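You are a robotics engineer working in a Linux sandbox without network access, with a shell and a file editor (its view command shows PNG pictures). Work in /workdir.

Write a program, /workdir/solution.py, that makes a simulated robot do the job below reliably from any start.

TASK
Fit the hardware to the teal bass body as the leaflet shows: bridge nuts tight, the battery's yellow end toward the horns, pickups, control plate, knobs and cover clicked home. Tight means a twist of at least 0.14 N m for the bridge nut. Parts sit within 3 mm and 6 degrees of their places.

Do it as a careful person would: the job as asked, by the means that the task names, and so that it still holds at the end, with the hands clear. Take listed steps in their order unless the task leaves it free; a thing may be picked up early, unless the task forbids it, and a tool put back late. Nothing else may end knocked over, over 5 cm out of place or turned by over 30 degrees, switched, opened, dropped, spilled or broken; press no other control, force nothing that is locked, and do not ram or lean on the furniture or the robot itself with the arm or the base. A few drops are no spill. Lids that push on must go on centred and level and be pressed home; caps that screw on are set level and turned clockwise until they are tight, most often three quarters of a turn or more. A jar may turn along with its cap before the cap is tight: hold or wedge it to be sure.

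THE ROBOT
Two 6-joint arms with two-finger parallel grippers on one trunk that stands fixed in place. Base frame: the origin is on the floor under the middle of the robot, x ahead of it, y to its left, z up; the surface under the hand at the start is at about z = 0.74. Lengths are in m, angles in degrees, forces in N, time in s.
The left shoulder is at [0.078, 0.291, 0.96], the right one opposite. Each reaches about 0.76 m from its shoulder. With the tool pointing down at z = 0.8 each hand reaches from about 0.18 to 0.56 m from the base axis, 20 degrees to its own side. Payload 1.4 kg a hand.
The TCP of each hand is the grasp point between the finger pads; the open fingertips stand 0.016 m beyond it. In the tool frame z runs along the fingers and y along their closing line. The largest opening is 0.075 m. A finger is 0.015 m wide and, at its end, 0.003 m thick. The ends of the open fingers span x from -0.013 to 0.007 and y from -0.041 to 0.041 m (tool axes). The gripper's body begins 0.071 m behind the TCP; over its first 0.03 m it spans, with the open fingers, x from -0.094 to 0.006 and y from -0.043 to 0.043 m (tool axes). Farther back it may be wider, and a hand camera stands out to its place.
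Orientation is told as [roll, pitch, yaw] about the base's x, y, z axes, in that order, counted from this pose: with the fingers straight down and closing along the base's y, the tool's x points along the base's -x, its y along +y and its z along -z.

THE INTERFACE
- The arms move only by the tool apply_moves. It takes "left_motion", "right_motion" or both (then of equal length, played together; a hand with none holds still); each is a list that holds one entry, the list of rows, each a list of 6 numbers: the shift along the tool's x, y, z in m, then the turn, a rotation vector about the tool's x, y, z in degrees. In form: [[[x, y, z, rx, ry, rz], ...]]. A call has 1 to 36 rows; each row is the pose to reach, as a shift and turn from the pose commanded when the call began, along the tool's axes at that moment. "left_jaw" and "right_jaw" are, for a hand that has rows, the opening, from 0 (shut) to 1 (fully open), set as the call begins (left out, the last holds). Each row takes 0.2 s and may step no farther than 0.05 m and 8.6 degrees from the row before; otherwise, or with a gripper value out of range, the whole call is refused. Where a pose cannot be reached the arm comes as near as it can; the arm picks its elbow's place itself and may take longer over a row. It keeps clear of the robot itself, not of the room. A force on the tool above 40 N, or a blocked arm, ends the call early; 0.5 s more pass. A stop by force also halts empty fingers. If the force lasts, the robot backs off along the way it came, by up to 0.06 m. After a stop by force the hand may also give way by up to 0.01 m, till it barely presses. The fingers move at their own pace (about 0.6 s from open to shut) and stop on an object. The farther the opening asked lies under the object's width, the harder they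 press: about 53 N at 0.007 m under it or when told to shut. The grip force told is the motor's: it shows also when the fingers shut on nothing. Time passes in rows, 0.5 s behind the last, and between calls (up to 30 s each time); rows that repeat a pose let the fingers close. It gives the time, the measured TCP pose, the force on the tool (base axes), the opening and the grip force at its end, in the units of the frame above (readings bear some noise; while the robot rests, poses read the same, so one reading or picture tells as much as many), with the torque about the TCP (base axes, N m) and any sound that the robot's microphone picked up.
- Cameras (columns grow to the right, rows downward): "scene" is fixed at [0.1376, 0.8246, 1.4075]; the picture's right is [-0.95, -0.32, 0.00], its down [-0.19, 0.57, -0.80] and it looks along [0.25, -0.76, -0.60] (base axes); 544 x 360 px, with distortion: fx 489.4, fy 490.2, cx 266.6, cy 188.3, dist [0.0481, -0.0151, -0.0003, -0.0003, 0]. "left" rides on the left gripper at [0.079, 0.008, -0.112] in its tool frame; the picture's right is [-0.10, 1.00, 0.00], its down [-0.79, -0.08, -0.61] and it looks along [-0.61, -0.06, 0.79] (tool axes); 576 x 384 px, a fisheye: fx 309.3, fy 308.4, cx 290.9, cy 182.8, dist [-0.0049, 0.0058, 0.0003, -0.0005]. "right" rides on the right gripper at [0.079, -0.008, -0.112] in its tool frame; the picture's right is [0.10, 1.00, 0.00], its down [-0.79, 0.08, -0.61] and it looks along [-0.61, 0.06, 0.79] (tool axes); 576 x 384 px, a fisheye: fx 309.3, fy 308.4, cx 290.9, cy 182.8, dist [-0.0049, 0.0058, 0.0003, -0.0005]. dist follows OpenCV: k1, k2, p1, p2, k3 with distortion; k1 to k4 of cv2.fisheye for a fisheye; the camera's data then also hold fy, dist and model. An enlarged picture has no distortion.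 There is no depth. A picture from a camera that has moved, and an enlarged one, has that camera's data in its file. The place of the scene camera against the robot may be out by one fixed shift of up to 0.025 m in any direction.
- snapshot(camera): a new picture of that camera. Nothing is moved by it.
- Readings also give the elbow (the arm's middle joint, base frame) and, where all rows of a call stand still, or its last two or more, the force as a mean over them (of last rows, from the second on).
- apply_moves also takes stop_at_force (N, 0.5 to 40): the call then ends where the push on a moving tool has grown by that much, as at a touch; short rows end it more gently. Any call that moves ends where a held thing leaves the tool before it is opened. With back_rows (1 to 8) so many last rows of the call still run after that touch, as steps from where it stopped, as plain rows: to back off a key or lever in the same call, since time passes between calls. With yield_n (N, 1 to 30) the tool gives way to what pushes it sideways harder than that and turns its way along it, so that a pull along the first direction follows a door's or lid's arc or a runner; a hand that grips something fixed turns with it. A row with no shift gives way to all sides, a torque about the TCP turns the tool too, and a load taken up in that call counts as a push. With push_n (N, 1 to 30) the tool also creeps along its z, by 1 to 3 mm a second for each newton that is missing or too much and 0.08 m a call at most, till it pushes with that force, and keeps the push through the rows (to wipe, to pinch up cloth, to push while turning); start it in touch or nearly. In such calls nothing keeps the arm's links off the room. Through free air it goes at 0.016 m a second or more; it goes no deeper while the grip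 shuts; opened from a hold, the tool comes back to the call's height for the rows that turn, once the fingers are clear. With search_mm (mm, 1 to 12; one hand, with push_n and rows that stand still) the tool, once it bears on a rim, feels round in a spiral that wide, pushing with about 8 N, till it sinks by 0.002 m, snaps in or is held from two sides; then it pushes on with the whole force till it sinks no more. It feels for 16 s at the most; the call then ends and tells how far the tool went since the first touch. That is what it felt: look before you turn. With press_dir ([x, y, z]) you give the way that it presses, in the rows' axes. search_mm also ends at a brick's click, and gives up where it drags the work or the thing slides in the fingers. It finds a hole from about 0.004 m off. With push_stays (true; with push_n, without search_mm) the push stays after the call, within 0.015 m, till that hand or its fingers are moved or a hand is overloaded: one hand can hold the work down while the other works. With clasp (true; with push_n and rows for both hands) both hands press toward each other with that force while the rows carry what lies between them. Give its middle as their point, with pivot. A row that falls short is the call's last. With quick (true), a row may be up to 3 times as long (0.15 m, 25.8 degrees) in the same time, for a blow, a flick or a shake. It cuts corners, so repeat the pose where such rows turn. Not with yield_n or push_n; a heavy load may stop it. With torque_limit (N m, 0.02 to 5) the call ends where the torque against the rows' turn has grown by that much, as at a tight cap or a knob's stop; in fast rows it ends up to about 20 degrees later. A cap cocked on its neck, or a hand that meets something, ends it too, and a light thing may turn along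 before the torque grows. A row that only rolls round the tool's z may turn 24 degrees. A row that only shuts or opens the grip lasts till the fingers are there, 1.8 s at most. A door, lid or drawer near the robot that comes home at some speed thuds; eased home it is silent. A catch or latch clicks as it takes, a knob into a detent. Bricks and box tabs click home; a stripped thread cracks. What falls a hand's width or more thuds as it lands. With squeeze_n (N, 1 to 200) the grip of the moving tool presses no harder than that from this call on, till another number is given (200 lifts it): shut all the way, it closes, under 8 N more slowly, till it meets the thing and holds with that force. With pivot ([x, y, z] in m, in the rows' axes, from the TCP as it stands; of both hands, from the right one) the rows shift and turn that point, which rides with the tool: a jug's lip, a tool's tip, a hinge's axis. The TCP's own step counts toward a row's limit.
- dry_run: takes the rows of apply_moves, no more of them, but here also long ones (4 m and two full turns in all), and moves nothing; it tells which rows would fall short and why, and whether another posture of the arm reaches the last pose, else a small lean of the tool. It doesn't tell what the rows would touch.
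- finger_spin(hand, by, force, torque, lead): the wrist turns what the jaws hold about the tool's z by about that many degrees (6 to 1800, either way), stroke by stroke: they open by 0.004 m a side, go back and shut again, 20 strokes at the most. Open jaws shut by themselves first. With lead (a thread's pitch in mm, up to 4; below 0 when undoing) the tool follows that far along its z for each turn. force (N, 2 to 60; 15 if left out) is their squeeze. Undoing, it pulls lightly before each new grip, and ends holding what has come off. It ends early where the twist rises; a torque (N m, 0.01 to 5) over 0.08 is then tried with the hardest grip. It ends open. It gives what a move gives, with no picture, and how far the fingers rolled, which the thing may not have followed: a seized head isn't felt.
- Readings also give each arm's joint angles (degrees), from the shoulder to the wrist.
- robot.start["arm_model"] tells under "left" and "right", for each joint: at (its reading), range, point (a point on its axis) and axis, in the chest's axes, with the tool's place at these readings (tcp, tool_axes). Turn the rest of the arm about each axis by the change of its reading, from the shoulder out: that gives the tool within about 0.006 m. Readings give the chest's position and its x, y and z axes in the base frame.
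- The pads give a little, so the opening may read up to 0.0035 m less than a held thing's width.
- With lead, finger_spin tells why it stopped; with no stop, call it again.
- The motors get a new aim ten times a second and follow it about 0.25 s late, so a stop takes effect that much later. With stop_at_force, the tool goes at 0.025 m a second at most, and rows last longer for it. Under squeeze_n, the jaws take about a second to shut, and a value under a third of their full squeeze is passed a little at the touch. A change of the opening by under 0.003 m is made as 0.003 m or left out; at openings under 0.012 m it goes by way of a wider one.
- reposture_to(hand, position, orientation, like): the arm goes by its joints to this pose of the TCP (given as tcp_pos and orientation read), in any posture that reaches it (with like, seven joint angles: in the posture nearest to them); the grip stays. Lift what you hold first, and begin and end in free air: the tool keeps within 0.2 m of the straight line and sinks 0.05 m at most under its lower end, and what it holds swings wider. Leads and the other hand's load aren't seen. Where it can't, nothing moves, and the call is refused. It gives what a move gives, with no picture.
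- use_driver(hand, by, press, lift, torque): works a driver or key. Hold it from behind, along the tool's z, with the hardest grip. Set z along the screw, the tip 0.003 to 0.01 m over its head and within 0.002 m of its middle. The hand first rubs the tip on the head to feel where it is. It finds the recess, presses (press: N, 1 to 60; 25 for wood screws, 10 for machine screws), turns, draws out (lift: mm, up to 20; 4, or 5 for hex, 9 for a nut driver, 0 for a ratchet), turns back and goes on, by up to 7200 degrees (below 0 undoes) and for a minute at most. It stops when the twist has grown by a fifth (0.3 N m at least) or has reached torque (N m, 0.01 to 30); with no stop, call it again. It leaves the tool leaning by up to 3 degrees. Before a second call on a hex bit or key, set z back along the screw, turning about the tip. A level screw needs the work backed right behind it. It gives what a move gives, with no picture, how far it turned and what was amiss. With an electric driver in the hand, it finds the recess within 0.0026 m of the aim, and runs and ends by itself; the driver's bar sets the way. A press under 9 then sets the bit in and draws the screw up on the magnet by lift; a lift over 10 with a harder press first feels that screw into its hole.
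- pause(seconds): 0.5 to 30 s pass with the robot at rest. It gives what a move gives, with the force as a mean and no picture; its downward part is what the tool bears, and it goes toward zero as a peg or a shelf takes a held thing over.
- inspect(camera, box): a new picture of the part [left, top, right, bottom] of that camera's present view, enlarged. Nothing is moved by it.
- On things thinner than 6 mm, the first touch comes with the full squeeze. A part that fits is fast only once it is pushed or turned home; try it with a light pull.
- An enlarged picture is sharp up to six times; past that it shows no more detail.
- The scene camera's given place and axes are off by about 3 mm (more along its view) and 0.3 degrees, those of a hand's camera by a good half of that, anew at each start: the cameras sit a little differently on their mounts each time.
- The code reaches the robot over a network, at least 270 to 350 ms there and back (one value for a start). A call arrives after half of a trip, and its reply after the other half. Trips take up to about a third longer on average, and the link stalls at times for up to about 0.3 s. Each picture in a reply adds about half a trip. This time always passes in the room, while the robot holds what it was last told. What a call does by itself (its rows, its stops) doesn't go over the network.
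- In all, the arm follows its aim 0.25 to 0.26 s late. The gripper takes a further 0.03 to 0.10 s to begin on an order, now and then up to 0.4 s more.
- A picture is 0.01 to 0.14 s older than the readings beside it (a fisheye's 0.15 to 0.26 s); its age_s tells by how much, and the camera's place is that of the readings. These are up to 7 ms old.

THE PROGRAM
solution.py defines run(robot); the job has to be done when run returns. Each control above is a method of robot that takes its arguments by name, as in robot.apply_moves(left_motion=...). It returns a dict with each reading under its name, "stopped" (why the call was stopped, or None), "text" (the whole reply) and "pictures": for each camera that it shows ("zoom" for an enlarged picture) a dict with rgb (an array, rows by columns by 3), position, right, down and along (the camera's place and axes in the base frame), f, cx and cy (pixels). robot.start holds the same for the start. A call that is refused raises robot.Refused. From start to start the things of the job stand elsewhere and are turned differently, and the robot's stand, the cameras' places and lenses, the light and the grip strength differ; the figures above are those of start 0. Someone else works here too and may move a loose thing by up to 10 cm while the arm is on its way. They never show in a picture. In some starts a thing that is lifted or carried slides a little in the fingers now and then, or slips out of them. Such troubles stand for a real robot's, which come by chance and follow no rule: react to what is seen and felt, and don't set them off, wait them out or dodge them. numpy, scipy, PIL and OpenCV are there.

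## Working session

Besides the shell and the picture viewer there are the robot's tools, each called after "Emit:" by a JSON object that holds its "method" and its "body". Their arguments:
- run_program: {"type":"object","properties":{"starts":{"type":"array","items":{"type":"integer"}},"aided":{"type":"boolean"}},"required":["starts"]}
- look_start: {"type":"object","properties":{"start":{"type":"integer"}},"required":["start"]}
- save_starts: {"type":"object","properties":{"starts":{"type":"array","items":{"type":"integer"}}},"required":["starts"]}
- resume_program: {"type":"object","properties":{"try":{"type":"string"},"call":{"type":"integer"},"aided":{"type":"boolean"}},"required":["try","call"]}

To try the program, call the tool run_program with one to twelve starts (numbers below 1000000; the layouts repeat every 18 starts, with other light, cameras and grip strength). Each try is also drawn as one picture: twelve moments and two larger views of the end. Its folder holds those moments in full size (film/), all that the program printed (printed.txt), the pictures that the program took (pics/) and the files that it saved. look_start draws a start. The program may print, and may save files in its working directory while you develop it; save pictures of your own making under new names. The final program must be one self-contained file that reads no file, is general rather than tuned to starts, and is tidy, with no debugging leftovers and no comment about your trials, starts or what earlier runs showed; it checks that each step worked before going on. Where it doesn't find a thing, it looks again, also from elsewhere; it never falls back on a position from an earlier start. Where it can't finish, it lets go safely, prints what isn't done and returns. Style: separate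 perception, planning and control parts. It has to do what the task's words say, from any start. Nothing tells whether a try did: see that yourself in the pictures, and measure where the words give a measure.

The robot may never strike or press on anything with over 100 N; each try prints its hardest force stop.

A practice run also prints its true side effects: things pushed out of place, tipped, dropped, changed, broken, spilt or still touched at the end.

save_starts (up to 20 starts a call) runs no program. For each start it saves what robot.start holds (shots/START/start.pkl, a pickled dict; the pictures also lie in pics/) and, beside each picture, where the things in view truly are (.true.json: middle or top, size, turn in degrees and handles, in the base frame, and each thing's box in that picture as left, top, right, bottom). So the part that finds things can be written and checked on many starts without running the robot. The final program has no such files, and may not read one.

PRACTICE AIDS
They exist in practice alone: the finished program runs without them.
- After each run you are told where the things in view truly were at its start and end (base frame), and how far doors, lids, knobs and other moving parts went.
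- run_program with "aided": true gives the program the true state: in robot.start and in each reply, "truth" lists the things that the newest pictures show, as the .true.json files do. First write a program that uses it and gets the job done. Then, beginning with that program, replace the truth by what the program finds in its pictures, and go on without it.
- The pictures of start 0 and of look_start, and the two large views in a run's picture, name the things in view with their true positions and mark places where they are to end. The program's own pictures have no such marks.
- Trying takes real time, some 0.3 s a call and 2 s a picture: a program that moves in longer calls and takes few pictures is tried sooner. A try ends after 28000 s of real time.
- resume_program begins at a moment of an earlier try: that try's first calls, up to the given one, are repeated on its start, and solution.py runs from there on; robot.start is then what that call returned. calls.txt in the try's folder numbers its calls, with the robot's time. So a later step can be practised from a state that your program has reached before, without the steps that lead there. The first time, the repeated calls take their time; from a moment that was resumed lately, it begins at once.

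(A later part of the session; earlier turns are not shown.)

```bash
cd /workdir && cat src/60_terrain.py src/64_grasps.py
```

```text
# ======================================================================================
# Planning: room for the arm
# ======================================================================================

class Terrain:
    """The height of what stands in each cell of the workplace, and tool poses that fared ill."""

    GRID = Grid(0.002)

    def __init__(self, heights, shunned=()):
        self.heights, self.shunned, self.cache = heights, shunned, {}

    @classmethod
    def flat(cls, height):
        return cls(np.full(cls.GRID.shape, height, np.float32))

    @classmethod
    def around(cls, mat, body, brink):
        """The table, the mat, the leaflet, the robot's platform and the bare body."""
        ground = cls.flat(TABLE_TOP).plus([(MAT, mat), (LEAFLET, mat), (SURROUNDINGS, mat),
                                           (PLATFORM, np.eye(4))])
        off_table = cls.GRID.points(0)[..., 0] < brink - 0.004
        ground.heights[off_table & (ground.heights < MAT_TOP)] = 0.6
        along = unit(np.gradient(BODY_OUTLINE, axis=0))
        outline = BODY_OUTLINE + BODY_FILLET * along[:, ::-1] * [1, -1]
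        for points, depth in [(outline, 0)] + [(c, 0.01) for c in CAVITIES + [NECK_POCKET]]:
            cls.GRID.fill(ground.heights, apply(body, layers(points, 0) * MM), body[2, 3] - depth)
        return ground.plus([(BODY, body)])

    def plus(self, placed):
        """This terrain with some shapes standing in it."""
        heights, grid = self.heights.copy(), self.GRID
        for shape, pose in placed:
            for solid in shape.solids:
                corners, pad = apply(pose, solid.corners), solid.radius + grid.cell
                (x0, y0), (x1, y1) = (grid.index(p) for p in (corners.min(0) - pad,
                                                              corners.max(0) + pad))
                places = grid.place(np.stack(np.mgrid[x0:x1 + 1, y0:y1 + 1], -1))
                planes = solid.planes @ inverse(pose)
                rise = np.where(np.abs(planes[:, 2]) < 1e-6, 1e-6, planes[:, 2])
                spare = 0.4 * grid.cell * np.linalg.norm(planes[:, :2], axis=1)
                levels = (spare - planes[:, 3] - places @ planes[:, :2].T) / rise
                top = np.where(rise > 0, levels, np.inf).min(-1)
                inside = top >= np.where(rise < 0, levels, -np.inf).max(-1)
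                patch = heights[x0:x1 + 1, y0:y1 + 1]
                patch[inside] = np.maximum(patch, top)[inside]
        return Terrain(heights, self.shunned)

    def height(self, points, radius=0.0):
        """The greatest height within that radius of each point."""
        cells = round(radius / self.GRID.cell)
        if cells not in self.cache:
            pool = 1 if cells < 5 else 2 if cells < 12 else 4
            heights = cv2.dilate(self.heights, np.ones((pool, pool), np.uint8), anchor=(0, 0))
            disc = cv2.getStructuringElement(cv2.MORPH_ELLIPSE, (2 * (cells // pool) + 1,) * 2)
            self.cache[cells] = Grid(pool * self.GRID.cell), cv2.dilate(heights[::pool, ::pool], disc)
        grid, heights = self.cache[cells]
        return heights[grid.index(points)]

    def clears(self, points, radius, rise=None):
        """Whether all points of each set keep that far from the terrain, sideways and upward."""
        return (points[..., 2] - self.height(points, radius)
                > (radius if rise is None else rise)).all(-1)

    def hides(self, eyes, points, margin=0.0):
        """Whether the terrain stands in the way from an eye to a point."""
        share = np.linspace(0.17, 0.95, 22)[:, None] ** 2
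        way = points[..., None, :] + (eyes - points)[..., None, :] * share
        return (way[..., 2] < self.height(way) + margin - 0.002).any(-1)

    def level_room(self, height):
        """For each cell, how far the ground around it stays level at that height."""
        even = (np.abs(self.heights - height) < 0.001).astype(np.uint8)
        return cv2.distanceTransform(even, cv2.DIST_L2, 5) * self.GRID.cell


def dotted(corners, spacing):
    """Points along a line through these corners (mm)."""
    return MM * np.vstack([np.linspace(a, b, 2 + int(np.linalg.norm(np.subtract(b, a)) / spacing))
                           for a, b in zip(corners, corners[1:])])


FINGER_END = np.vstack([dotted([(7, top, -10), (7, tip, 16), (-7, tip, 16), (-25, top, -10)], 4)
                        for tip, top in ((0, 0), (2.4, 6.8))]
                       + [dotted([(0, 3, 12), (-9, 6.8, -10)], 5)])
FINGER_ROOT = np.vstack([dotted([(7, y2, -60), (7, y1, -27), (7, y0, -12), (-27, y0, -12),
                                 (-41, y1, -27), (-70, y2, -41), (-95, y2, -44)], 9)
                         for y0, y1, y2 in ((0, 1, 3), (7, 13.5, 24))])
HAND_BLOCK = np.vstack([dotted([(7, 45, z), (7, -45, z), (-95, -45, z), (-95, 45, z), (7, 45, z)],
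                               14) for z in (-60, -82)])
CAMERA_STALK = dotted([(85, 0, -121), (0, 0, -125)], 20)
HAND_MOTOR = dotted([(-44, 0, -105), (-44, 0, -180)], 25)
FINGER_GUARD = dotted([(2, 2, -10), (3, 22, -49), (3, 22, -70), (-91, 22, -70), (-91, 22, -49),
                       (-22, 2, -10)], 12)


def finger_points(tools, points, opening):
    half = np.asarray(opening, float).reshape(-1, 1, 1) / 2 * tools[:, None, :3, 1]
    return np.concatenate([apply(tools, points) + half,
                           apply(tools, points * [1, -1, 1]) - half], 1)


def hand_fits(terrain, tools, opening, margin=0.0):
    """Whether the hand is clear at each of these poses; the fingertips may come very near."""
    opening = np.broadcast_to(opening, len(tools))
    fits = np.ones(len(tools), bool)
    for points, on_finger, radius, rise in (
            (CAMERA_STALK, False, 0.02, 0.02), (HAND_MOTOR, False, 0.038, 0.035),
            (FINGER_END, True, 0.002, 0.0012), (FINGER_ROOT, True, 0.006, 0.004),
            (HAND_BLOCK, False, 0.008, 0.006)):
        placed = (finger_points(tools[fits], points, opening[fits]) if on_finger
                  else apply(tools[fits], points))
        fits[fits] = terrain.clears(placed, radius + margin, rise + margin)
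    return fits


def allowed(arm, q, opening, margin=0.0):
    """Whether the robot, which goes by its readings, lets the hand so near to its platform."""
    def distance(points):
        box = PLATFORM.solids[0].corners
        return np.linalg.norm(points - np.clip(points, box.min(0), box.max(0)), axis=2).min(1)

    tools = arm.ideal.forward(arm.reading(q))
    fingers = finger_points(tools, FINGER_GUARD, np.maximum(opening, 0.032))
    camera = apply(tools, np.array([(0.091, arm.side * 0.008, -0.121)]))
    return (distance(fingers) > 0.019 + margin) & (distance(camera) > 0.029 + margin)


def arm_fits(terrain, arm, q, opening, margin=0.0, load=None):
    """Whether the arm can stand at each of these true angles, clear of everything."""
    fits = arm.slack(q) > 2
    elbow, wrist, palm, tools = arm.links(q[fits])
    share = np.linspace(0, 1, 6)[:, None]
    fore = wrist[:, None, :3, 3] * (1 - share) + elbow[:, None, :3, 3] * share
    motor = apply(palm, np.array([(-0.065, 0, 0), (-0.03, 0, 0), (0, 0, -0.035)]))
    free = terrain.clears(np.concatenate([fore, motor], 1), 0.038 + margin)
    upper = elbow[:, None, :3, 3] * share + arm.base * (1 - share)
    outliers = apply(tools, np.array([CAMERA_STALK[0], (0, 0, 0), (-0.09, 0, -0.06)]))
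    free &= np.linalg.norm(upper[:, :, None] - outliers[:, None], axis=-1).min((1, 2)) > 0.08
    if load is not None:
        free &= terrain.clears(apply(tools, load), 0.004 + margin, margin)
    opening = np.broadcast_to(opening, len(q))
    free[free] = hand_fits(terrain, tools[free], opening[fits][free], margin)
    fits[fits] = free
    fits[fits] = allowed(arm, q[fits], opening[fits], min(margin / 3, 0.004))
    return fits


def can_press(arm, tools, points, force=27):
    """Whether the robot would let its arm aim far enough beyond each pose to press that hard."""
    q = arm.pressing(tools, points, force)
    return (arm.slack(q) > 2) & allowed(arm, q, 0.04, 0.002)


def between(first, last, step=2.0):
    return np.linspace(first, last, 2 + int(np.abs(last - first).max() / step))


def plan_route(terrain, arm, start, goal, opening, load=None, margin=0.012):
    """Angles by which the arm passes from start to goal; near either end it may come closer."""
    ends = arm.forward(np.array([start, goal]))

    def free(first, last):
        q = between(first, last, 1.5)
        away = np.min([np.abs(q - end).max(1) for end in (start, goal)], 0)
        return (arm_fits(terrain, arm, q[away > 8], opening, margin, load).all()
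                and arm_fits(terrain, arm, q[(away > 2) & (away <= 8)], opening, 0, load).all())

    if free(start, goal):
        return [start, goal]
    rng = np.random.default_rng(0)
    stops = []
    for end, q in zip(ends, (start, goal)):
        inward = unit((arm.base - end[:3, 3]) * [1, 1, 0])
        moves = np.array([up * Z + back * inward for up in (0.03, 0.06, 0.1, 0.15)
                          for back in (0, 0.05, -0.05)])
        moves = np.vstack([moves, -np.outer((0.04, 0.08), end[:3, 2])])
        raised = arm.solve(shift(moves) @ end)
        stops.append([q] + [r for r in raised[arm_fits(terrain, arm, raised, opening, margin, load)]
                            if free(q, r)])
    ways = [[start, a, b, goal] for a in stops[0] for b in stops[1]]
    for spread in (0, 15, 30):
        if spread:
            ways = [[start, a, (a + b) / 2 + rng.normal([0, -10, 0, 0, 0, 0], spread), b, goal]
                    for a, b in ([ends[rng.integers(len(ends))] for ends in stops]
                                 for _ in range(120))]
        for way in sorted(ways, key=lambda way: np.linalg.norm(np.diff(way, axis=0), axis=1).sum()):
            if all(free(a, b) for a, b in zip(way[1:-2], way[2:-1])):
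                return way
    return None


def travel(first, last):
    return np.abs((last - first) * [1, 1, 1, 0.7, 0.7, 0.4]).max(-1) / 100


def sight_options(terrain, arm, lens, targets, distances, margin, rng, count=2500):
    """Random postures that aim the hand's camera at the targets, and what each shows of them.

    The lens is a view of the open hand's camera, placed in the tool's frame.
    """
    aims = targets[rng.integers(len(targets), size=(3, count))].mean(0)
    lean = turn(Z, rng.uniform(0, 360, count)) @ turn(X, 50 * np.sqrt(rng.random(count)))
    aside = turn(Y, rng.normal(0, 8, count)) @ turn(X, rng.uniform(-20, -6, count))
    cameras = (shift(aims) @ lean @ shift(0, 0, rng.uniform(*distances, count)) @ DOWN
               @ turn(Z, rng.uniform(0, 360, count)) @ aside)
    q = arm.solve(cameras @ inverse(lens.pose))
    keep = (arm.slack(q) > 6) & arm_fits(terrain, arm, q, OPEN, margin)
    q, cameras = q[keep][:400], cameras[keep][:400]
    pixels = lens.project(apply(lens.pose @ inverse(cameras), targets))
    shown = ((pixels > 12) & (pixels < lens.size - 12)).all(-1)
    column, row = np.clip(pixels, 0, lens.size - 1).astype(int).transpose(2, 0, 1)
    eyes = cameras[:, None, :3, 3]
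    shown &= lens.clear()[row, column] & ~terrain.hides(eyes, targets[None])
    return q, shown, eyes - targets


# ======================================================================================
# Planning: grasps, and the way of a part to its seat
# ======================================================================================

PAD = MM * np.array([(x, 0, z) for z in np.arange(14, -11, -1.3)
                     for x in np.arange(6.5, -6.9 - 0.715 * (15 - z), -1.3)])
HOVER, WIDE, NARROW, RELEASE = 0.035, 0.011, 0.006, 0.005
OUT_OF_BOUNDS = 20


@dataclass
class Grasps:
    """Poses of the tool in a part's frame, the widths that they hold and how poorly."""
    tool: np.ndarray
    width: np.ndarray
    cost: np.ndarray


@cache
def grasps_of(kind):
    rows = []
    for line, width, points in kind.grips:
        asides = (0, -4, 4) if kind.size < 0.04 else (0,)
        for side, point, bite, aside in product((1, -1), points, (0.5, 3.5, 7, 12), asides):
            start = np.roll(line, 1)
            tools = (frame(np.cross(side * line, start), side * line, start, np.array(point) * MM)
                     @ turn(Y, np.arange(0, 360, 7.5)) @ shift(aside * MM, 0, bite * MM - TIP))
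            touch = kind.shape.depth(finger_points(tools, PAD, (width - 1.4) * MM)) > 0
            touch = touch.reshape(len(tools), 2, -1)
            count = touch.sum(2)
            middle = touch @ PAD / np.maximum(count, 1)[..., None]
            spread = np.sqrt((touch * ((PAD - middle[:, :, None]) ** 2).sum(-1)).sum(2)
                             / np.maximum(count, 1)).min(1)
            weight = apply(inverse(tools), kind.middle[None])[:, 0]
            lever = np.linalg.norm((weight - middle.mean(1))[:, ::2], axis=1)
            hand = np.concatenate([apply(tools, HAND_BLOCK)] + [
                finger_points(tools, np.vstack([FINGER_END, FINGER_ROOT]), (width + more) * MM)
                for more in (1, 9)], 1)
            clear = kind.shape.depth(hand).max(1) < -0.3 * MM
            depth = TIP - np.where(touch, PAD[:, 2], TIP).min(2).max(1)
            cost = ((2.5 * MM + 0.08 * lever) / np.maximum(spread, 1e-5)
                    + 4 * MM / np.maximum(depth, 1e-5))
            for k in np.flatnonzero(clear & (count.min(1) >= 8) & (cost < 3.5)):
                rows.append((tools[k], width * MM, cost[k]))
    return Grasps(*(np.array(column) for column in zip(*rows)))


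def upward(tools):
    """The steepest direction along which the fingers can come and go without sweeping sideways."""
    line = tools[..., :3, 1]
    return unit(Z - line * line[..., 2:])


def hovering(tools, height=HOVER):
    return shift(upward(tools) * height) @ tools


def stance_costs(terrain, arm, tools, opening):
    """How awkward it is to come down to each pose; infinite if it can't be done.

    Without an arm, only the hand is judged.
    """
    shape, opening = tools.shape[:-2], np.broadcast_to(opening, tools.shape[:-2]).ravel()
    tools = tools.reshape(-1, 4, 4)
    costs = (angle(tools[:, :3, 2], -Z) / 55) ** 2 + 3 * np.abs(tools[:, 2, 1])
    fits = (np.abs(tools[:, 2, 1]) < 0.55) & (tools[:, 2, 2] < 0.1)
    for height, margin in ((0, 0), (HOVER, 0.004)):
        poses, keep = hovering(tools[fits], height), np.flatnonzero(fits)
        if arm is None:
            fits[keep] = hand_fits(terrain, poses, opening[keep], margin)
        else:
            q = arm.solve(poses)
            costs[keep] += 2 / np.maximum(arm.slack(q), 1)
            fits[keep] = arm_fits(terrain, arm, q, opening[keep], margin) & (arm.slack(q) > 3)
    costs[fits] += 0.8 * ~hand_fits(terrain, tools[fits], opening[fits], 0.002)
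    for pose in terrain.shunned:
        near = np.linalg.norm((tools - pose)[:, :3, 3], axis=1) < 0.03
        costs += 3 * near * np.exp(-2 * ((tools - pose)[:, :3, :3] ** 2).sum((1, 2)))
    return np.where(fits, costs, np.inf).reshape(shape)
< truncated lines 297-314 >
...twins[:, None] @ grasps.tool
    return cheapest(stance_costs(terrain, arm, tools, grasps.width + spare), tools)


class Rest:
    """A part lying on one of its faces on open ground at the origin, and each grasp's costs there.

    It can be set down somewhat tipped about the closing line, as long as it falls onto that face.
    """

    def __init__(self, kind, up):
        grasps, hull = grasps_of(kind), kind.shape.hull - kind.middle
        self.pose = lay_down(kind, swing(up, Z), np.zeros(3))
        ground = Terrain.flat(0)
        self.take_cost, self.take = best_stances(ground, None, kind, self.pose, WIDE)

        def heights(attitudes):
            return -(attitudes[..., 2, :3] @ hull.T).min(-1)

        tips = np.arange(1, 46.0)
        rising = np.diff(heights(turn(np.array([X, -X, Y, -Y])[:, None], tips) @ self.pose)) > 0
        self.unsteadiness = 0.0 if kind.round else 12 / (1 + np.cumprod(rising, 1).sum(1).min())
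        tools = self.pose @ kind.twins[:, None] @ grasps.tool
        poses = self.pose @ kind.twins[(10 * np.abs(tools[..., 2, 1]) + tools[..., 2, 2]).argmin(0)]
        lines, costs, tools = (poses @ grasps.tool)[:, :3, 1], [], []
        for tip in (0, -4, 4, -8, 8, -15, 15):
            far, farther = (heights(turn(lines, share * tip) @ poses) for share in (2, 2.2))
            tipped = spin(turn(lines, tip) @ poses)
            tools.append(shift(0, 0, heights(tipped)) @ tipped @ shift(-kind.middle) @ grasps.tool)
            cost = stance_costs(ground, None, tools[-1], grasps.width + WIDE) + abs(tip) / 10
            costs.append(np.where(farther >= far, cost + self.unsteadiness, np.inf))
        self.put_cost, self.put = cheapest(np.array(costs), np.array(tools))


@cache
def rests_of(kind):
    return [Rest(kind, up) for up in kind.faces]


def free_spots(terrain, count=10):
    """Level places on the mat and on the body, spread out and with much room about them."""
    spots, points = [], Terrain.GRID.points(0)[::3, ::3]
    for height, number in ((MAT_TOP, count - 4), (BODY_TOP, 4)):
        room = terrain.level_room(height)[::3, ::3]
        away = np.linalg.norm((points - [0.38, 0, 0]) * [1, 0.4, 0], axis=2)
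        worth = np.where(room > 0.018, np.minimum(room, 0.06) - 0.15 * away, -np.inf)
        for _ in range(number):
            if np.isfinite(worth.max()):
                best = points[np.unravel_index(worth.argmax(), worth.shape)]
                worth[np.linalg.norm(points - best, axis=2) < 0.06] = -np.inf
                spots.append(best + height * Z)
    return np.array(spots).reshape(-1, 3)


def resting_places(terrain, kind, pose, spots):
    """Frames at these spots in which the part, posed so, lies well supported and clear of all."""
    places = (shift(spots)[:, None] @ turns(24)).reshape(-1, 4, 4)
    skin = apply(pose, np.vstack([kind.shape.hull, kind.shape.skin]))
    floor = places[:, 2, 3, None]
    feet = apply(places, skin[skin[:, 2] < 0.001] * 1.1 + 0.003 * unit(skin[skin[:, 2] < 0.001]))
    return places[(terrain.height(apply(places, skin), 0.01) < floor + 0.001).all(1)
                  & (terrain.height(feet) > floor - 0.001).all(1)]


@dataclass
class Carry:
    """Take a part with the tool at one pose and bring it to another, where it then lies so.

    The risk is that of the taking. A rough carry only pinches the part, whatever its faces.
    """
    cost: float
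    risk: float
    hand: str
    grasp: np.ndarray
    width: float
    opening: float
    pick: np.ndarray
    place: np.ndarray
    rest: np.ndarray = None
    rough: bool = False


def flattened(kind, pose):
    """The rotation that would put a part onto the face that it is nearest to lying on."""
    ups = (pose @ kind.twins)[:, :3, :3] @ np.transpose(kind.faces)
    return swing(max(np.swapaxes(ups, 1, 2).reshape(-1, 3), key=lambda up: up[2]), Z)


def pick_stances(terrain, arm, part):
    """For each grasp of a part as it lies: the least cost, the tool's pose and the opening."""
    grasps = grasps_of(part.kind)
    openings = np.minimum(grasps.width + [[WIDE], [NARROW]], OPEN)
    costs, tools = map(np.array, zip(*(
        best_stances(terrain, arm, part.kind, part.pose, opening - grasps.width)
        for opening in openings)))
    costs = costs + grasps.cost + [[0], [1]]
    return *cheapest(costs, tools), cheapest(costs, openings)[1]


def seat_stances(terrain, arm, kind, seat):
    """For each grasp, the cost of putting the part into its seat, and the tool's pose when home."""
    raised = shift(0, 0, kind.let_go * MM)
    costs, tools = best_stances(terrain, arm, kind, raised @ seat, RELEASE)
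    tools, fits = inverse(raised) @ tools, np.isfinite(costs)
    costs[fits] += 0.4 * ~hand_fits(terrain, tools[fits], grasps_of(kind).width[fits] + RELEASE)
    if kind.clicks:
        points = np.tile(apply(seat, kind.middle), (fits.sum(), 1))
        costs[fits] += 0.4 * ~can_press(arm, tools[fits], points)
    slant = angle(apply(tools, CAMERA_STALK[:1])[:, 0] - seat[:3, 3], Z)
    return 1.5 * costs + (np.maximum(slant - 42, 0) / 10) ** 2, tools


def plan_carry(terrain, arms, part, seat, extra=3.0, choice=24):
    """The first carry on the part's best way to its seat; each further one costs so much extra.

    Where no grasp serves both ends, the part is set down in between, to be taken anew.
    """
    kind, grasps, hands = part.kind, grasps_of(part.kind), list(arms)
    seat_cost, seat_tool = map(np.array, zip(*(seat_stances(terrain, arms[hand], kind, seat)
                                               for hand in hands)))
    pick_cost, pick_tool, opening = map(np.array, zip(*(
        pick_stances(terrain, arms[hand], part) for hand in hands)))

    def carry(cost, h, g, place, rest=None):
        return Carry(cost, pick_cost[h, g], hands[h], grasps.tool[g], grasps.width[g],
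                     opening[h, g], pick_tool[h, g], place, rest)

    def shortlist(costs):
        order = np.argsort(costs, axis=1)[:, :choice]
        return [(h, row[np.isfinite(costs[h, row])]) for h, row in enumerate(order)]

    if not np.isfinite(pick_cost.min() + seat_cost.min()):
        return None
    h, g = np.unravel_index((pick_cost + seat_cost).argmin(), pick_cost.shape)
    best = carry((pick_cost + seat_cost)[h, g], h, g, seat_tool[h, g])
    if best.cost <= pick_cost.min() + seat_cost.min() + extra + 1:
        return best

    rests, onward = rests_of(kind), seat_cost
    for _ in range(3):
        for rest in rests:
            remaining = (rest.take_cost + grasps.cost + onward).min() + extra
            onward = np.minimum(onward, rest.put_cost + remaining + 1)
    spots = free_spots(terrain)
    for rest in rests:
        places = resting_places(terrain, kind, rest.pose, spots)
        second = np.full(len(places), np.inf)
        for h, gs in shortlist(rest.take_cost + grasps.cost + onward):
            costs = stance_costs(terrain, arms[hands[h]], places[:, None] @ rest.take[gs],
                                 grasps.width[gs] + WIDE) + grasps.cost[gs] + onward[h, gs]
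            second = np.minimum(second, costs.min(1, initial=np.inf) + extra)
        places, second = places[np.isfinite(second)], second[np.isfinite(second)]
        for h, gs in shortlist(pick_cost + rest.put_cost):
            tools = places[:, None] @ rest.put[gs]
            bare = (angle(rest.put[gs, :3, 2], -Z) / 55) ** 2
            costs = (stance_costs(terrain, arms[hands[h]], tools, grasps.width[gs] + WIDE)
                     + pick_cost[h, gs] + rest.put_cost[gs] - bare + second[:, None])
            if costs.size and costs.min() < best.cost:
                n, k = np.unravel_index(costs.argmin(), costs.shape)
                best = carry(costs[n, k], h, gs[k], tools[n, k], places[n] @ rest.pose)
    return best if np.isfinite(best.cost) else None


def pinch_contacts(part, tools):
    """For pads that close on a part from each pose: the middle, the width and how poor the hold."""
    points = np.vstack([part.kind.shape.point, part.kind.shape.skin])
    local = (inverse(tools) @ part.pose).astype(np.float32)
    x, y, z = np.moveaxis(apply(local, points[::1 + len(points) // 500].astype(np.float32)), -1, 0)
    inside = np.minimum(np.minimum(0.015 - z, 0.007 - x), 0.81 * (x + 0.0176 - 0.715 * z))
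    sides = [[np.where(inside > rim, side * y, -1).max(1) for side in (1, -1)]
             for rim in (0, -0.0025, 0.0025)]
    width, loose, tight = np.sum(sides, 1)
    touches = [(inside > 0) & (side * y > far[:, None] - 0.0012)
               for side, far in zip((1, -1), sides[0])]
    one, other = (np.stack([(touch * x).sum(1), (touch * z).sum(1)], -1)
                  / np.maximum(touch.sum(1), 1)[:, None] for touch in touches)
    skew = np.linalg.norm(one - other, axis=1) / np.maximum(width, MM)
    weight = apply(local, part.kind.middle[None])[:, 0, ::2]
    cost = ((loose - tight) / 0.003 + (skew / 0.35) ** 2
            + np.linalg.norm((one + other) / 2 - weight, axis=1) / 0.008)
    return (sides[0][0] - sides[0][1]) / 2, width + MM, np.where(width > 0.008, cost, np.inf)


def lenient_costs(terrain, arm, tools, openings):
    """Stance costs that grow with how far a pose would have to go up and ahead to be feasible."""
    costs = np.full(len(tools), np.inf)
    for leeway in (0, 1.5, 3, 6, 12):
        left = np.isinf(costs)
        costs[left] = OUT_OF_BOUNDS * leeway + stance_costs(
            terrain, arm, shift(leeway * MM * (X + Z)) @ tools[left], openings[left])
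    return costs


def pinches(terrain, hand, arm, part, rng):
    """Rough carries as far as the taking goes, found by trying at random; the best come first.

    A try is a yaw, roll and pitch, a shift aside and inward, and the room at each finger (mm).
    """
    low, high = np.array([(-999, -35, -60, -8, -8, 3, 3), (999, 35, 60, 14, 12, 10, 10)])
    tries = rng.uniform(low, high, (40000, 7))
    tries[:, 1:3] *= rng.random((len(tries), 2)) ** 0.7
    around = terrain.plus([(part.kind.shape, part.pose)])
    for scatter in (1.0, 0.8, 0.6, 0.4, 0.0):
        yaw, roll, pitch, aside, bite = tries.T[:5]
        tools = (shift(part.centre) @ turn(Z, yaw) @ turn(X, roll) @ turn(Y, pitch) @ DOWN
                 @ shift(aside * MM, 0, bite * MM - TIP))
        keep = arm.slack(arm.solve(tools)) > 3
        tries, tools, room = tries[keep], tools[keep], tries[keep, 5:] * MM
        if not keep.any():
            return []
        middle, width, risks = map(np.concatenate, zip(*(
            pinch_contacts(part, batch) for batch in np.array_split(tools, 10))))
        tools, openings = tools @ shift(0, middle, 0), width + room.sum(1)
        picks = tools @ shift(0, (room[:, 0] - room[:, 1]) / 2, 0)
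        risks = np.where((risks < 5) & (openings < OPEN), risks + 1 + 0.002 * (1 / room).sum(1),
                         np.inf)
        keep = np.isfinite(risks)
        risks[keep] += lenient_costs(around, arm, picks[keep], openings[keep])
        best = [k for k in np.argsort(risks)[:40] if np.isfinite(risks[k])]
        if not best:
            return []
        tries = np.repeat(tries[best], 4000 // len(best), 0)
        tries = np.clip(tries + scatter * rng.normal(0, (8, 4, 5, 2, 1.5, 1.5, 1.5), tries.shape),
                        low, high)
    return [Carry(risks[k], risks[k], hand, inverse(part.pose) @ tools[k], width[k], openings[k],
                  picks[k], None, rough=True) for k in best[:10] if risks[k] < OUT_OF_BOUNDS]


def plan_pinch(terrain, arms, part, rng):
    """A rough carry that sets a part which lies awkwardly down in the open, as it lay."""
    kind = part.kind
    options = [carry for hand, arm in arms.items() for carry in pinches(terrain, hand, arm, part, rng)]
    lying = lay_down(kind, flattened(kind, part.pose) @ spin(part.pose), np.zeros(3))
    places = resting_places(terrain, kind, lying, free_spots(terrain))
    foot = shift(*-part.centre[:2], -part.hull[:, 2].min()) @ part.pose
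    for carry, drop in product(sorted(options, key=lambda carry: carry.risk), (0.001, 0.005, 0.01)):
        tools = places @ shift(0, 0, drop) @ foot @ carry.grasp
        costs = stance_costs(terrain, arms[carry.hand], tools, min(carry.width + WIDE, OPEN))
        if np.isfinite(costs).any():
            return replace(carry, place=tools[costs.argmin()], rest=places[costs.argmin()] @ lying)
    return None


def fingertips_at(points):
    """Poses of the tool in which the closed fingers touch down on one of the points, and on which."""
    leans = (turns(24)[:, None] @ turn(Y, np.arange(-60, 46, 7.5)) @ DOWN).reshape(-1, 4, 4)
    tools = shift(points)[:, None] @ leans @ shift(0.007 * np.sign(leans[:, 2, 0].round(2)), 0, -TIP)
    return tools.reshape(-1, 4, 4), np.repeat(points, len(leans), 0)


@dataclass
class Drag:
    """Press on a point of a part with the tool at this pose, and slide both by the move."""
    risk: float
    hand: str
    pick: np.ndarray
    point: np.ndarray
    move: np.ndarray
    opening: float = 0.024


def plan_drag(terrain, arms, part):
    """The best drag of a part over even ground to where it can be taken."""
    kind, best = part.kind, None
    tops = part.centre + 0.004 * np.array([0 * X, X, -X, Y, -Y])
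    tops[:, 2] = terrain.plus([(kind.shape, part.pose)]).height(tops)
    tools, tops = fingertips_at(tops)
    stances = {hand: stance_costs(terrain, arm, shift(0, 0, MM) @ tools, Drag.opening)
               + np.linalg.norm((tops - part.centre)[:, :2], axis=1) / 0.004
               for hand, arm in arms.items()}
    skin, floor = apply(part.pose, kind.shape.skin), part.hull[:, 2].min()
    sunk = np.maximum(terrain.height(skin) - skin[:, 2], 0)
    for direction in turns(16)[:, :3, 0]:
        for length in np.arange(0.005, 0.121, 0.005):
            move = length * direction
            ring = part.centre + move + layers(circle(0.012, sides=8), 0)
            if ((terrain.height(skin + move) - skin[:, 2] > sunk.max() + 0.002).any()
                    or (terrain.height(ring) < floor - 0.003).any()):
                break
            if round(length / 0.005) not in (3, 6, 10, 16, 24):
                continue
            moved = Part(kind, lay_down(kind, flattened(kind, part.pose) @ spin(part.pose),
                                        np.r_[(part.centre + move)[:2], floor]))
            after = min(pick_stances(terrain, arm, moved)[0].min() for arm in arms.values())
            for hand, costs in stances.items():
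                keep = np.flatnonzero(np.isfinite(costs) & np.isfinite(after))
                ways = shift(np.outer((0.33, 0.67, 1), move) + MM * Z)[:, None] @ tools[keep]
                risks = np.maximum(stance_costs(terrain, arms[hand], ways, 0.0).max(0), costs[keep])
                risks += after + 3 + length / 0.1
                if len(keep) and risks.min() < (best.risk if best else np.inf):
                    k = keep[risks.argmin()]
                    best = Drag(risks.min(), hand, tools[k], tops[k], move)
    return best
```

```bash
cd /workdir && sed -n 72,100p src/64_grasps.py; cat src/70_control.py src/76_bench.py
```

```text
            q = arm.solve(poses)
            costs[keep] += 2 / np.maximum(arm.slack(q), 1)
            fits[keep] = arm_fits(terrain, arm, q, opening[keep], margin) & (arm.slack(q) > 3)
    costs[fits] += 0.8 * ~hand_fits(terrain, tools[fits], opening[fits], 0.002)
    for pose in terrain.shunned:
        near = np.linalg.norm((tools - pose)[:, :3, 3], axis=1) < 0.03
        costs += 3 * near * np.exp(-2 * ((tools - pose)[:, :3, :3] ** 2).sum((1, 2)))
    return np.where(fits, costs, np.inf).reshape(shape)


def approach(terrain, arm, tool, opening):
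    """The angles at the lowest pose over this one from which the hand can safely come down."""
    q = arm.solve(np.array([hovering(tool, HOVER + more) for more in (0, 0.015, 0.03, 0.045)]))
    return q[np.argmax(arm_fits(terrain, arm, q, opening, 0.008))]


def cheapest(costs, tools):
    """The least cost along the first axis, and the tool's pose that goes with it."""
    best, index = costs.argmin(0), np.arange(costs.shape[1])
    return costs[best, index], tools[best, index]


def best_stances(terrain, arm, kind, pose, spare):
    """For each grasp of a part in this pose or a twin of it, the least cost and the tool's pose."""
    grasps = grasps_of(kind)
    tools = pose @ kind.twins[:, None] @ grasps.tool
    return cheapest(stance_costs(terrain, arm, tools, grasps.width + spare), tools)


# ======================================================================================
# Control: one arm with its hand and camera
# ======================================================================================

class Link:
    """The robot, its latest readings and the snaps that it has heard."""

    def __init__(self, robot):
        self.robot, self.readings, self.snaps = robot, robot.start, 0

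    def call(self, control, **arguments):
        try:
            reply = getattr(self.robot, control)(**arguments)
        except self.robot.Refused as refusal:
            raise Trouble(f"{control} was refused: {refusal}") from None
        if "left_tcp_pos" in reply:
            self.readings = reply
        self.snaps += any(line.startswith("heard") and ("snap" in line or "click" in line)
                          for line in reply["text"].splitlines())
        return reply


class Arm:
    """Moves are given as true poses or angles. The soft joints trail their command by a lead."""

    PLAY = np.array([0.18, 0.42, 0.12, 0.2, 0.28, 0.18])

    def __init__(self, link, hand):
        self.link, self.hand = link, hand
        self.kinematics = Kinematics(link.robot.start, hand)
        self.mount, self.white = np.eye(4), np.ones(3)
        self.lead = np.zeros(6)
        self.load = self.lens = None
        self.first = link.robot.start["pictures"][hand]
        self.set_mount(np.eye(4))

    def reading(self, name):
        return np.array(self.link.readings[f"{self.hand}_{name}"], float)

    @property
    def read(self):
        pose = shift(self.reading("tcp_pos"))
        pose[:3, :3] = Rotation.from_euler("xyz", self.reading("orientation"), True).as_matrix()
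        return pose @ DOWN

    @property
    def joints(self):
        q, told = self.kinematics.ideal.solve(self.read), np.delete(self.reading("joint angles"), 2)
        return q if np.abs(q - told).max() < 1 else told

    @property
    def angles(self):
        q = self.joints
        return q + self.kinematics.error(q)

    @property
    def tool(self):
        return self.kinematics.forward(self.angles)

    @property
    def opening(self):
        return float(self.reading("width"))

    def set_mount(self, mount):
        """Take over how the camera truly sits, against the place that is told for it."""
        start, self.link.readings = self.link.readings, self.link.robot.start
        self.mount = mount
        self.lens = self.view(self.first)
        self.lens.pose = self.lens.local
        self.link.readings = start

    def view(self, picture):
        view = View(picture)
        view.hand, view.read, view.white = self.hand, self.read, self.white
        view.local = self.mount @ inverse(view.read) @ view.pose
        view.pose = self.tool @ view.local
        view.blockers = [(shape, inverse(view.local) @ pose)
                         for shape, pose in hand_solids(self.opening)]
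        return view

    def snapshot(self):
        return self.view(self.link.call("snapshot", camera=self.hand)["pictures"][self.hand])

    def enlarge(self, points, border=0.0):
        """An enlarged picture of these points and so much around them."""
        tool = self.tool
        local = apply(inverse(tool), points)
        pixels = self.lens.project(local)
        low, high, size = pixels.min(0), pixels.max(0), self.lens.size
        half = 0.55 * (high - low).max() + border * self.lens.scale(local.mean(0))
        half = int(np.clip(half, size[0] / 12, size[1] / 2 - 2))
        x, y = np.clip((low + high) / 2, half, size - half - 1).astype(int).tolist()
        reply = self.link.call("inspect", camera=self.hand,
                               box=[x - half, y - half, x + half, y + half])
        return self.view(reply["pictures"]["zoom"])

    def send(self, rows, rehearse=False, **options):
        motion = {f"{self.hand}_motion": [np.round(rows, 6).tolist()]}
        if rehearse and "fall short" in self.link.call("dry_run", **motion)["text"]:
            raise Trouble(f"the {self.hand} arm would fall short")
        return self.link.call("apply_moves", **motion, **options)

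    def set_jaw(self, opening, rows=2, squeeze=200):
        jaw = {f"{self.hand}_jaw": float(np.clip(opening / OPEN, 0, 1))}
        self.send(np.zeros((rows, 6)), squeeze_n=squeeze, **jaw)

    def commands(self, way):
        """Joint commands for a sequence of true angles, each leading by the joints' friction."""
        reads = np.vstack([self.joints, self.kinematics.reading(np.asarray(way))])
        if not np.isfinite(reads).all():
            raise Trouble("a pose is out of reach")
        leads = [np.clip(self.lead, -self.PLAY, self.PLAY)]
        for step in np.diff(reads, axis=0):
            edge = np.sign(step) * self.PLAY
            leads.append(edge + (leads[-1] - edge) * np.exp(-np.abs(step) / 0.2))
        return np.vstack([reads[0] + self.lead, (reads + leads)[1:]])

    def follow(self, way, stride=0.04, sweep=7.5, settle=2, bearing=False, **options):
        """Pass through a close sequence of true angles, in rows of at most that size.

        Unless the tool is bearing on something, what it falls short is put down to the arm's sag,
        and a stop is trouble.
        """
        commands, forward = self.commands(way), self.kinematics.ideal.forward
        poses = forward(commands)
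        cost = [max(d / stride, a / sweep, 1e-9) for d, a in map(gap, poses, poses[1:])]
        run = np.r_[0, np.cumsum(cost)]
        marks = np.linspace(0, run[-1], 1 + int(np.ceil(run[-1])))[1:]
        origin, poses = poses[0], list(forward(np.stack(
            [np.interp(marks, run, column) for column in commands.T], -1)))
        while True:
            count = next((k for k, pose in enumerate(poses)
                          if k >= 36 - settle or gap(origin, pose)[1] > 150), len(poses))
            rows = [twist(inverse(origin) @ pose) for pose in poses[:count]]
            origin, poses = poses[count - 1], poses[count:]
            reply = self.send(rows + rows[-1:] * (0 if poses else settle), **options)
            if reply["stopped"] or not poses:
                break
        self.lead = (commands[-1] - self.joints) * (not reply["stopped"])
        if not bearing or "out of reach" in reply["text"]:
            self.lead = np.clip(self.lead, -self.PLAY, self.PLAY)
        if reply["stopped"] and not bearing:
            raise Trouble(f"the {self.hand} arm was stopped: {reply['stopped']}")
        return reply

    def glide(self, *targets, stride=0.015, **options):
        """Move the tool straight from one of these poses to the next."""
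        poses = []
        for start, target in zip((self.tool,) + targets, targets):
            move = twist(inverse(start) @ target)
            count = 2 + int(max(np.linalg.norm(move[:3]) / 0.01, np.linalg.norm(move[3:]) / 3))
            poses += [start @ untwist(share * move) for share in np.linspace(0, 1, count)[1:]]
        return self.follow(self.kinematics.solve(np.array(poses)), stride, **options)

    def settle_at(self, target, within=0.0007, tries=5):
        """Correct the pose until the readings tell that the tool is there."""
        for count in range(tries):
            tool = self.tool
            miss = (target - tool)[:3, 3] * [1, 1, 0.5]
            if np.linalg.norm(miss) < within and gap(tool, target)[1] < 0.8:
                break
            share = 1.0 if count == 0 else 0.8
            self.glide(tool @ untwist(share * twist(inverse(tool) @ target)))

    def bear_down(self, tool, point, force):
        """Keep this pose and press straight down at a point, by leading each soft joint."""
        return self.follow(self.kinematics.pressing(tool[None], point[None], force), 0.008, 2.5, 3,
                           bearing=True, rehearse=force > 5)

    def relax(self):
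        """Stop pressing, and stay where the tool is."""
        self.glide(self.tool, stride=0.012, bearing=True)

    def rise(self, height):
        self.glide(hovering(self.tool, height))

    def is_clear(self, terrain, margin):
        return arm_fits(terrain, self.kinematics, self.angles[None], self.opening, margin,
                        self.load)[0]

    def back_off(self, terrain, margin=0.015):
        """Draw the hand up until it is so far from the terrain."""
        for _ in range(4):
            if self.is_clear(terrain, margin):
                break
            tools = [hovering(self.tool, 0.025), self.tool @ shift(0, 0, -0.025)]
            tool = max(tools, key=lambda tool: min(
                self.kinematics.slack(self.kinematics.solve(tool)), 2.5))
            with suppress(Trouble):
                self.glide(tool)

    def go(self, terrain, goal, opening=None, margin=0.012):
        """Travel to these true angles, clear of the terrain."""
        if not np.isfinite(goal).all():
            raise Trouble("a pose is out of reach")
        self.back_off(terrain, 0.006)
        if opening is not None and abs(opening - self.opening) > 0.003:
            self.set_jaw(opening)
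        for room in (margin, margin / 3):
            way = plan_route(terrain, self.kinematics, self.angles, goal, self.opening, self.load,
                             room)
            if way:
                self.follow(np.vstack([between(a, b) for a, b in zip(way, way[1:])]))
                return
        raise Trouble(f"no clear way for the {self.hand} arm")


# ======================================================================================
# Control: looking over the workplace
# ======================================================================================

PARKED = np.array([-50.0, -10, 115, 75, 90, 0])


class Bench:
    """What is known of the workplace, and the moves that find it out."""

    def __init__(self, robot):
        self.link = Link(robot)
        self.arms = {hand: Arm(self.link, hand) for hand in HANDS}
        self.rng = np.random.default_rng(0)
        self.body = self.mat = self.bare = None
        self.brink = 0.0
        self.loose, self.fitted, self.last_seen, self.shunned = [], [], {}, []
        self.clutter = Terrain.flat(0).heights

    def settle(self, body, mat):
        """Take over the places of the body and the mat; the fitted parts ride with the body."""
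        body = level(body, BODY_TOP)
        for part in self.fitted:
            part.pose = body @ inverse(self.body) @ part.pose
        self.body, self.mat = body, level(mat, MAT_TOP)
        self.bare = Terrain.around(self.mat, self.body, self.brink)

    def terrain(self, without=(), doubted=0.0):
        """All that is known but these parts, the clutter taken as lower by so much."""
        ground = Terrain(np.maximum(self.bare.heights, self.clutter - doubted), self.shunned)
        return ground.plus([(part.kind.shape, part.pose) for part in self.loose + self.fitted
                            if part not in without])

    def room_for(self, part, doubted):
        """The terrain in which a part is handled; fingers on a saddle pass close by the next."""
        alike = [other for other in self.fitted if other.kind is part.kind is SADDLE]
        return self.terrain([part] + alike, doubted).plus(
            [(SADDLE_CORE, other.pose) for other in alike if other is not part])

    def missing(self, kind, support=0.0):
        return len(kind.seats) - sum(part.kind is kind and part.support > support
                                     for part in self.loose + self.fitted)

    def seated(self, kind, number):
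        return next((part for part in self.fitted if part.kind is kind and part.number == number),
                    None)

    def lose(self, part):
        """Note that a part is no longer where it was thought to be."""
        for parts in (self.loose, self.fitted):
            if part in parts:
                parts.remove(part)
        self.last_seen[part.kind] = part.centre

    def loosen(self, part):
        """Note that a part lies loose about where it was thought to be."""
        self.lose(part)
        self.loose.append(Part(part.kind, part.pose, part.support))

    def use(self, hand, margin=0.012):
        """That arm, with the other one out of its way."""
        for other in self.arms.values():
            if other.hand != hand and np.abs(other.angles - PARKED).max() > 12:
                other.go(self.terrain(), PARKED, margin=margin)
        return self.arms[hand]

    def set_up(self):
        body = level(self.find_body(), BODY_TOP)
        self.settle(body, guess_mat(body))
        self.calibrate()

    def find_body(self):
        """A first place for the body: from where the hands are, or else by looking around."""
        for arm in self.arms.values():
            fit = sight_body([arm.snapshot()], None, 0, 0)
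            if fit:
                return fit.pose
        self.bare = Terrain.flat(TABLE_TOP + 0.12).plus([(PLATFORM, np.eye(4))])
        for hand, reach, inward in product(HANDS, (0.25, 0.33), (45, 10)):
            arm = self.use(hand)
            out = turn(Z, -arm.kinematics.side * inward)
            tool = shift(arm.kinematics.base + 0.03 * Z) @ out @ shift(reach, 0, 0) @ DOWN
            arm.go(self.bare, arm.kinematics.solve(tool), OPEN)
            fit = sight_body([arm.snapshot()], None, 0, 0)
            if fit:
                return fit.pose
        raise Trouble("the bass body is not to be seen")

    def find_body_again(self):
        """Look whether the body still lies where it did."""
        view = self.look_at(self.body[:3, 3], 0.3, distances=(0.27, 0.34)).snapshot()
        fit = sight_body([view], self.body, 6, 2)
        if fit and gap(fit.pose, self.body)[0] > 0.004:
            self.settle(fit.pose, self.mat)

    def measure_mount(self, arm):
        views = []
        for opening in (0.025, OPEN):
            arm.set_jaw(opening, 4)
            view = arm.enlarge(apply(arm.tool, [(0, y, 0) for y in (-0.04, 0.04)]))
            view.pose, view.blockers = view.local, []
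            views.append((view, arm.opening))
        arm.set_mount(fit_mount(views) @ arm.mount)

    def sight_from_afar(self, arm, postures):
        """Look at the body from a posture that is unlike the earlier ones."""
        margin = 0.03 if len(postures) > 1 else 0.05
        targets = apply(self.body, BODY.point[::20])
        q, shown, _ = sight_options(self.bare, arm.kinematics, arm.lens, targets, (0.2, 0.34),
                                    margin, self.rng)
        if not len(q):
            raise Trouble("the body is out of the arm's sight")
        unlike = np.min([np.linalg.norm((q - p) * [0.3, 1, 1, 1, 1, 0.5], axis=1)
                         for p in postures], 0) if postures else 100 - 30 * travel(arm.angles, q)
        arm.go(self.bare, q[np.argmax(unlike * np.minimum(shown.mean(1), 0.75) ** 3)], OPEN, margin)
        if not postures:
            self.measure_mount(arm)
        postures.append(arm.angles)
        view = arm.snapshot()
        return view, sight_body([view], self.body, *((15, 4) if len(postures) < 3 else (4, 1)))

    def calibrate(self, looks=7):
        """Measure both arms' errors against the body, and find the mat."""
        kinematics = {hand: arm.kinematics for hand, arm in self.arms.items()}
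        sightings, views = [], []
        for hand in HANDS:
            arm, postures = self.use(hand, 0.04), []
            for _ in range(looks):
                view, fit = self.sight_from_afar(arm, postures)
                if fit:
                    tool = arm.tool
                    sightings.append(Sighting(hand, arm.joints,
                                              inverse(tool) @ fit.pose, fit.information))
                    views.append((view, inverse(fit.pose) @ view.pose))
                    body, misses = calibrate(kinematics, sightings, self.body)
                    self.settle(body, guess_mat(body))
        for view, against_body in views:
            view.pose = self.body @ against_body
        views = [view for view, _ in views]
        for hand, arm in self.arms.items():
            own = [view for view in views if view.hand == hand]
            arm.white = mat_colour(own, self.body)
            for view in own:
                view.balance(arm.white)
        mat = fit_mat(views, self.body).pose
        self.brink = find_brink(views, mat, self.body)
        self.settle(self.body, mat)

    def floor(self, top=MAT_TOP):
        """Points up to that level where a part can lie within an arm's reach."""
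        places = np.stack(np.mgrid[-0.23:0.36:0.02, -0.52:0.521:0.02, 0:1], -1).reshape(-1, 3)
        points = apply(self.mat, places)
        points[:, 2] = self.bare.height(points) + 0.008
        reach = [np.linalg.norm((points - arm.kinematics.base)[:, :2], axis=1)
                 for arm in self.arms.values()]
        return points[(self.bare.height(points, 0.006) < top + 0.003) & (np.min(reach, 0) < 0.68)
                      & (points[:, 0] > self.brink)]

    def survey(self, points):
        """Views that show these points from near and from above, as far as that can be."""
        terrain, unseen = self.terrain(doubted=1), np.ones(len(points), bool)
        high = Terrain(np.maximum(terrain.heights, BODY_TOP))
        for hand in sorted(HANDS, key=lambda hand: -travel(self.arms[hand].angles, PARKED)):
            side = self.arms[hand].kinematics.side
            for _ in range(8):
                todo = np.flatnonzero(unseen & (side * points[:, 1] > -0.03))
                if len(todo) < 3:
                    break
                arm = self.arms[hand]
                q, shown, ray = sight_options(terrain, arm.kinematics, arm.lens, points[todo],
                                              (0.22, 0.32), 0.05, self.rng)
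                shown &= (np.linalg.norm(ray, axis=2) < 0.4) & (angle(ray, Z) < 50)
                if not len(q) or shown.sum(1).max() < 3:
                    break
                best = np.argmax(shown.sum(1) * (1 - 0.1 * travel(arm.angles, q)))
                self.use(hand).go(high, q[best], OPEN, 0.004)
                unseen[todo[shown[best]]] = False
                yield arm.snapshot()

    def look_at(self, point, size, earlier=(), axis=Z, distances=(0.19, 0.25)):
        """Bring a camera near a point: away from the earlier views, and facing along the axis."""
        terrain = self.terrain(doubted=0.015)
        high = Terrain(np.maximum(terrain.heights, BODY_TOP))
        targets = point + np.array(list(product((0, -1, 1), (0, -1, 1), [0]))) * size / 3
        targets[:, 2] = np.clip(terrain.height(targets), point[2] + 0.004, point[2] + 0.05)

        def remoteness(arm):
            parked = np.abs(arm.angles - PARKED).max() < 12
            return np.linalg.norm((point - arm.kinematics.base)[:2]) + 0.08 * parked

        for arm in sorted(self.arms.values(), key=remoteness):
            q, shown, ray = sight_options(terrain, arm.kinematics, arm.lens, targets, distances,
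                                          0.035, self.rng)
            if len(q) and shown[:, 0].any():
                ray = unit(ray[:, 0])
                unlike = np.min([angle(ray, view.eye - point) for view in earlier]
                                + [np.full(len(q), 50)], 0)
                worth = (4 * shown.mean(1) + 2 * shown[:, 0] - 0.3 * travel(arm.angles, q)
                         - np.abs(angle(ray, Z) - 28) / 30 + unlike / 25
                         + 2 * np.minimum(np.abs(ray @ axis), 0.5))
                self.use(arm.hand).go(high, q[worth.argmax()], OPEN, 0.004)
                return arm
        raise Trouble("no camera can look there")

    def grounds(self, view, points):
        """The view spread over the levels on which these points lie."""
        high = points[:, 2] > BODY_TOP
        return ([Ground(view, self.mat, self.body, self.brink)] if not high.all() else []) + (
            [BodyTop(view, self.body)] if high.any() else [])

    def find_parts(self, points, kinds=LEAFLET_ORDER, support=0.6):
        """Look over these points, and then closely at each patch that may be a missing part."""
        blobs = [blob for view in self.survey(points) for ground in self.grounds(view, points)
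                 for blob in ground.blobs(self.loose + self.fitted)]

        def order(blob):
            outside = -within_mat(apply(inverse(self.mat), blob.point)) - blob.length / 2
            return np.ceil(max(outside, 0) / 0.02), blob.point[1] > 0, blob.cut, -blob.length

        seen = []
        for blob in sorted(blobs, key=order):
            known = any(part.covers(blob.point[None], 0.011) for part in self.loose)
            again = any(np.linalg.norm(blob.point - other.point) < 0.012
                        and blob.length < 1.5 * other.length for other in seen)
            wanted = any(kind in kinds and self.missing(kind, support) > 0 for kind in blob.kinds())
            near = np.linalg.norm(points - blob.point, axis=1).min() < 0.05 + blob.length / 2
            if wanted and near and not (known and blob.length < 0.14 or again):
                seen.append(blob)
                with suppress(Trouble):
                    self.examine(blob)

    def seek(self, kind):
        """A loose part of this kind; a missing one is sought near its last place, then all over."""
        floor = self.floor(BODY_TOP)
        away = np.linalg.norm((floor - self.last_seen.get(kind, np.inf))[:, :2], axis=1)
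        for points in (floor[away < 0.13], floor, None):
            parts = [part for part in self.loose if part.kind is kind]
            if parts:
                return min(parts, key=lambda part: (not part.studied, angle(part.pose[:3, 2], Z)))
            if points is not None and len(points):
                self.find_parts(points, [kind], 0.0)
        raise Trouble(f"a {kind.name} is not to be found")

    def examine(self, blob):
        """Note the parts that an enlarged picture shows where this patch was."""
        half = max(blob.length / 2, 0.025) + 0.03
        view = self.look_at(blob.point, blob.length).enlarge(blob.point[None], half)
        (ground,), tried, found = self.grounds(view, blob.point[None]), [], []
        while True:
            terrain = self.terrain(doubted=1)
            patches = [patch for patch in ground.blobs(self.loose + self.fitted)
                       if np.linalg.norm(patch.point - blob.point) < half - 0.015]
            for patch in patches:
                for kind in patch.kinds():
                    if not any(kind is other and np.linalg.norm(patch.point - point) < 0.006
                               for other, point in tried):
                        tried.append((kind, patch.point))
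                        found.append(recognise(kind, [view], patch.point, patch.span(kind), terrain))
            found = [finding for finding in found if finding.credible and not any(
                part.covers(finding.core, 0.0) for part in self.loose + self.fitted)]
            if not found:
                return
            best = max(found, key=lambda finding: finding.evidence)
            found.remove(best)
            self.loose.append(Part(best.kind, grounded(best.kind, best.pose), best.support))
            if self.missing(best.kind) < 0:
                self.loose.remove(min((part for part in self.loose if part.kind is best.kind),
                                      key=lambda part: part.support))

    def study(self, part):
        """Look at a part from several sides; note how it lies and what stands around it."""
        kind, zooms, wides, terrain = part.kind, [], [], self.terrain([part], 1)
        while len(zooms) < 4:
            arm = self.look_at(part.centre, kind.size, zooms, part.pose[:3, 2])
            zooms.append(arm.enlarge(part.centre[None], kind.size / 2 + 0.022))
            wides.append(arm.snapshot())
            if len(zooms) > 1:
                found = recognise(kind, zooms[-3:], part.centre, 0.01, terrain)
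                plain = (gap(flattened(kind, found.pose), np.eye(4))[1] < 4
                         and within_mat(apply(inverse(self.mat), part.hull)).min() > 0.02)
                if found.sureness > 0.5 and (len(zooms) > 2 or found.credible and plain):
                    break
        if not found.credible:
            self.lose(part)
            raise Trouble(f"the {kind.name} is not where it was")
        part.pose, part.studied = grounded(kind, found.pose), True
        for view, pose in zip(wides[-3:], found.poses):
            view.pose = shift(part.centre - apply(pose, kind.middle)) @ view.pose
        self.map_clutter(part.centre, wides[-3:])

    def map_clutter(self, centre, views, half=0.11):
        grid = Terrain.GRID
        window = tuple(slice(*ends) for ends in zip(grid.index(centre - half),
                                                    grid.index(centre + half)))
        places = grid.points(0)[window]
        heights = carve([Ground(view, self.mat, self.body, self.brink) for view in views], self.loose, places)
        shaded = self.bare.height(places, 0.03) > MAT_TOP + 0.02
        self.clutter[window] = np.where(shaded, 0, heights)
```

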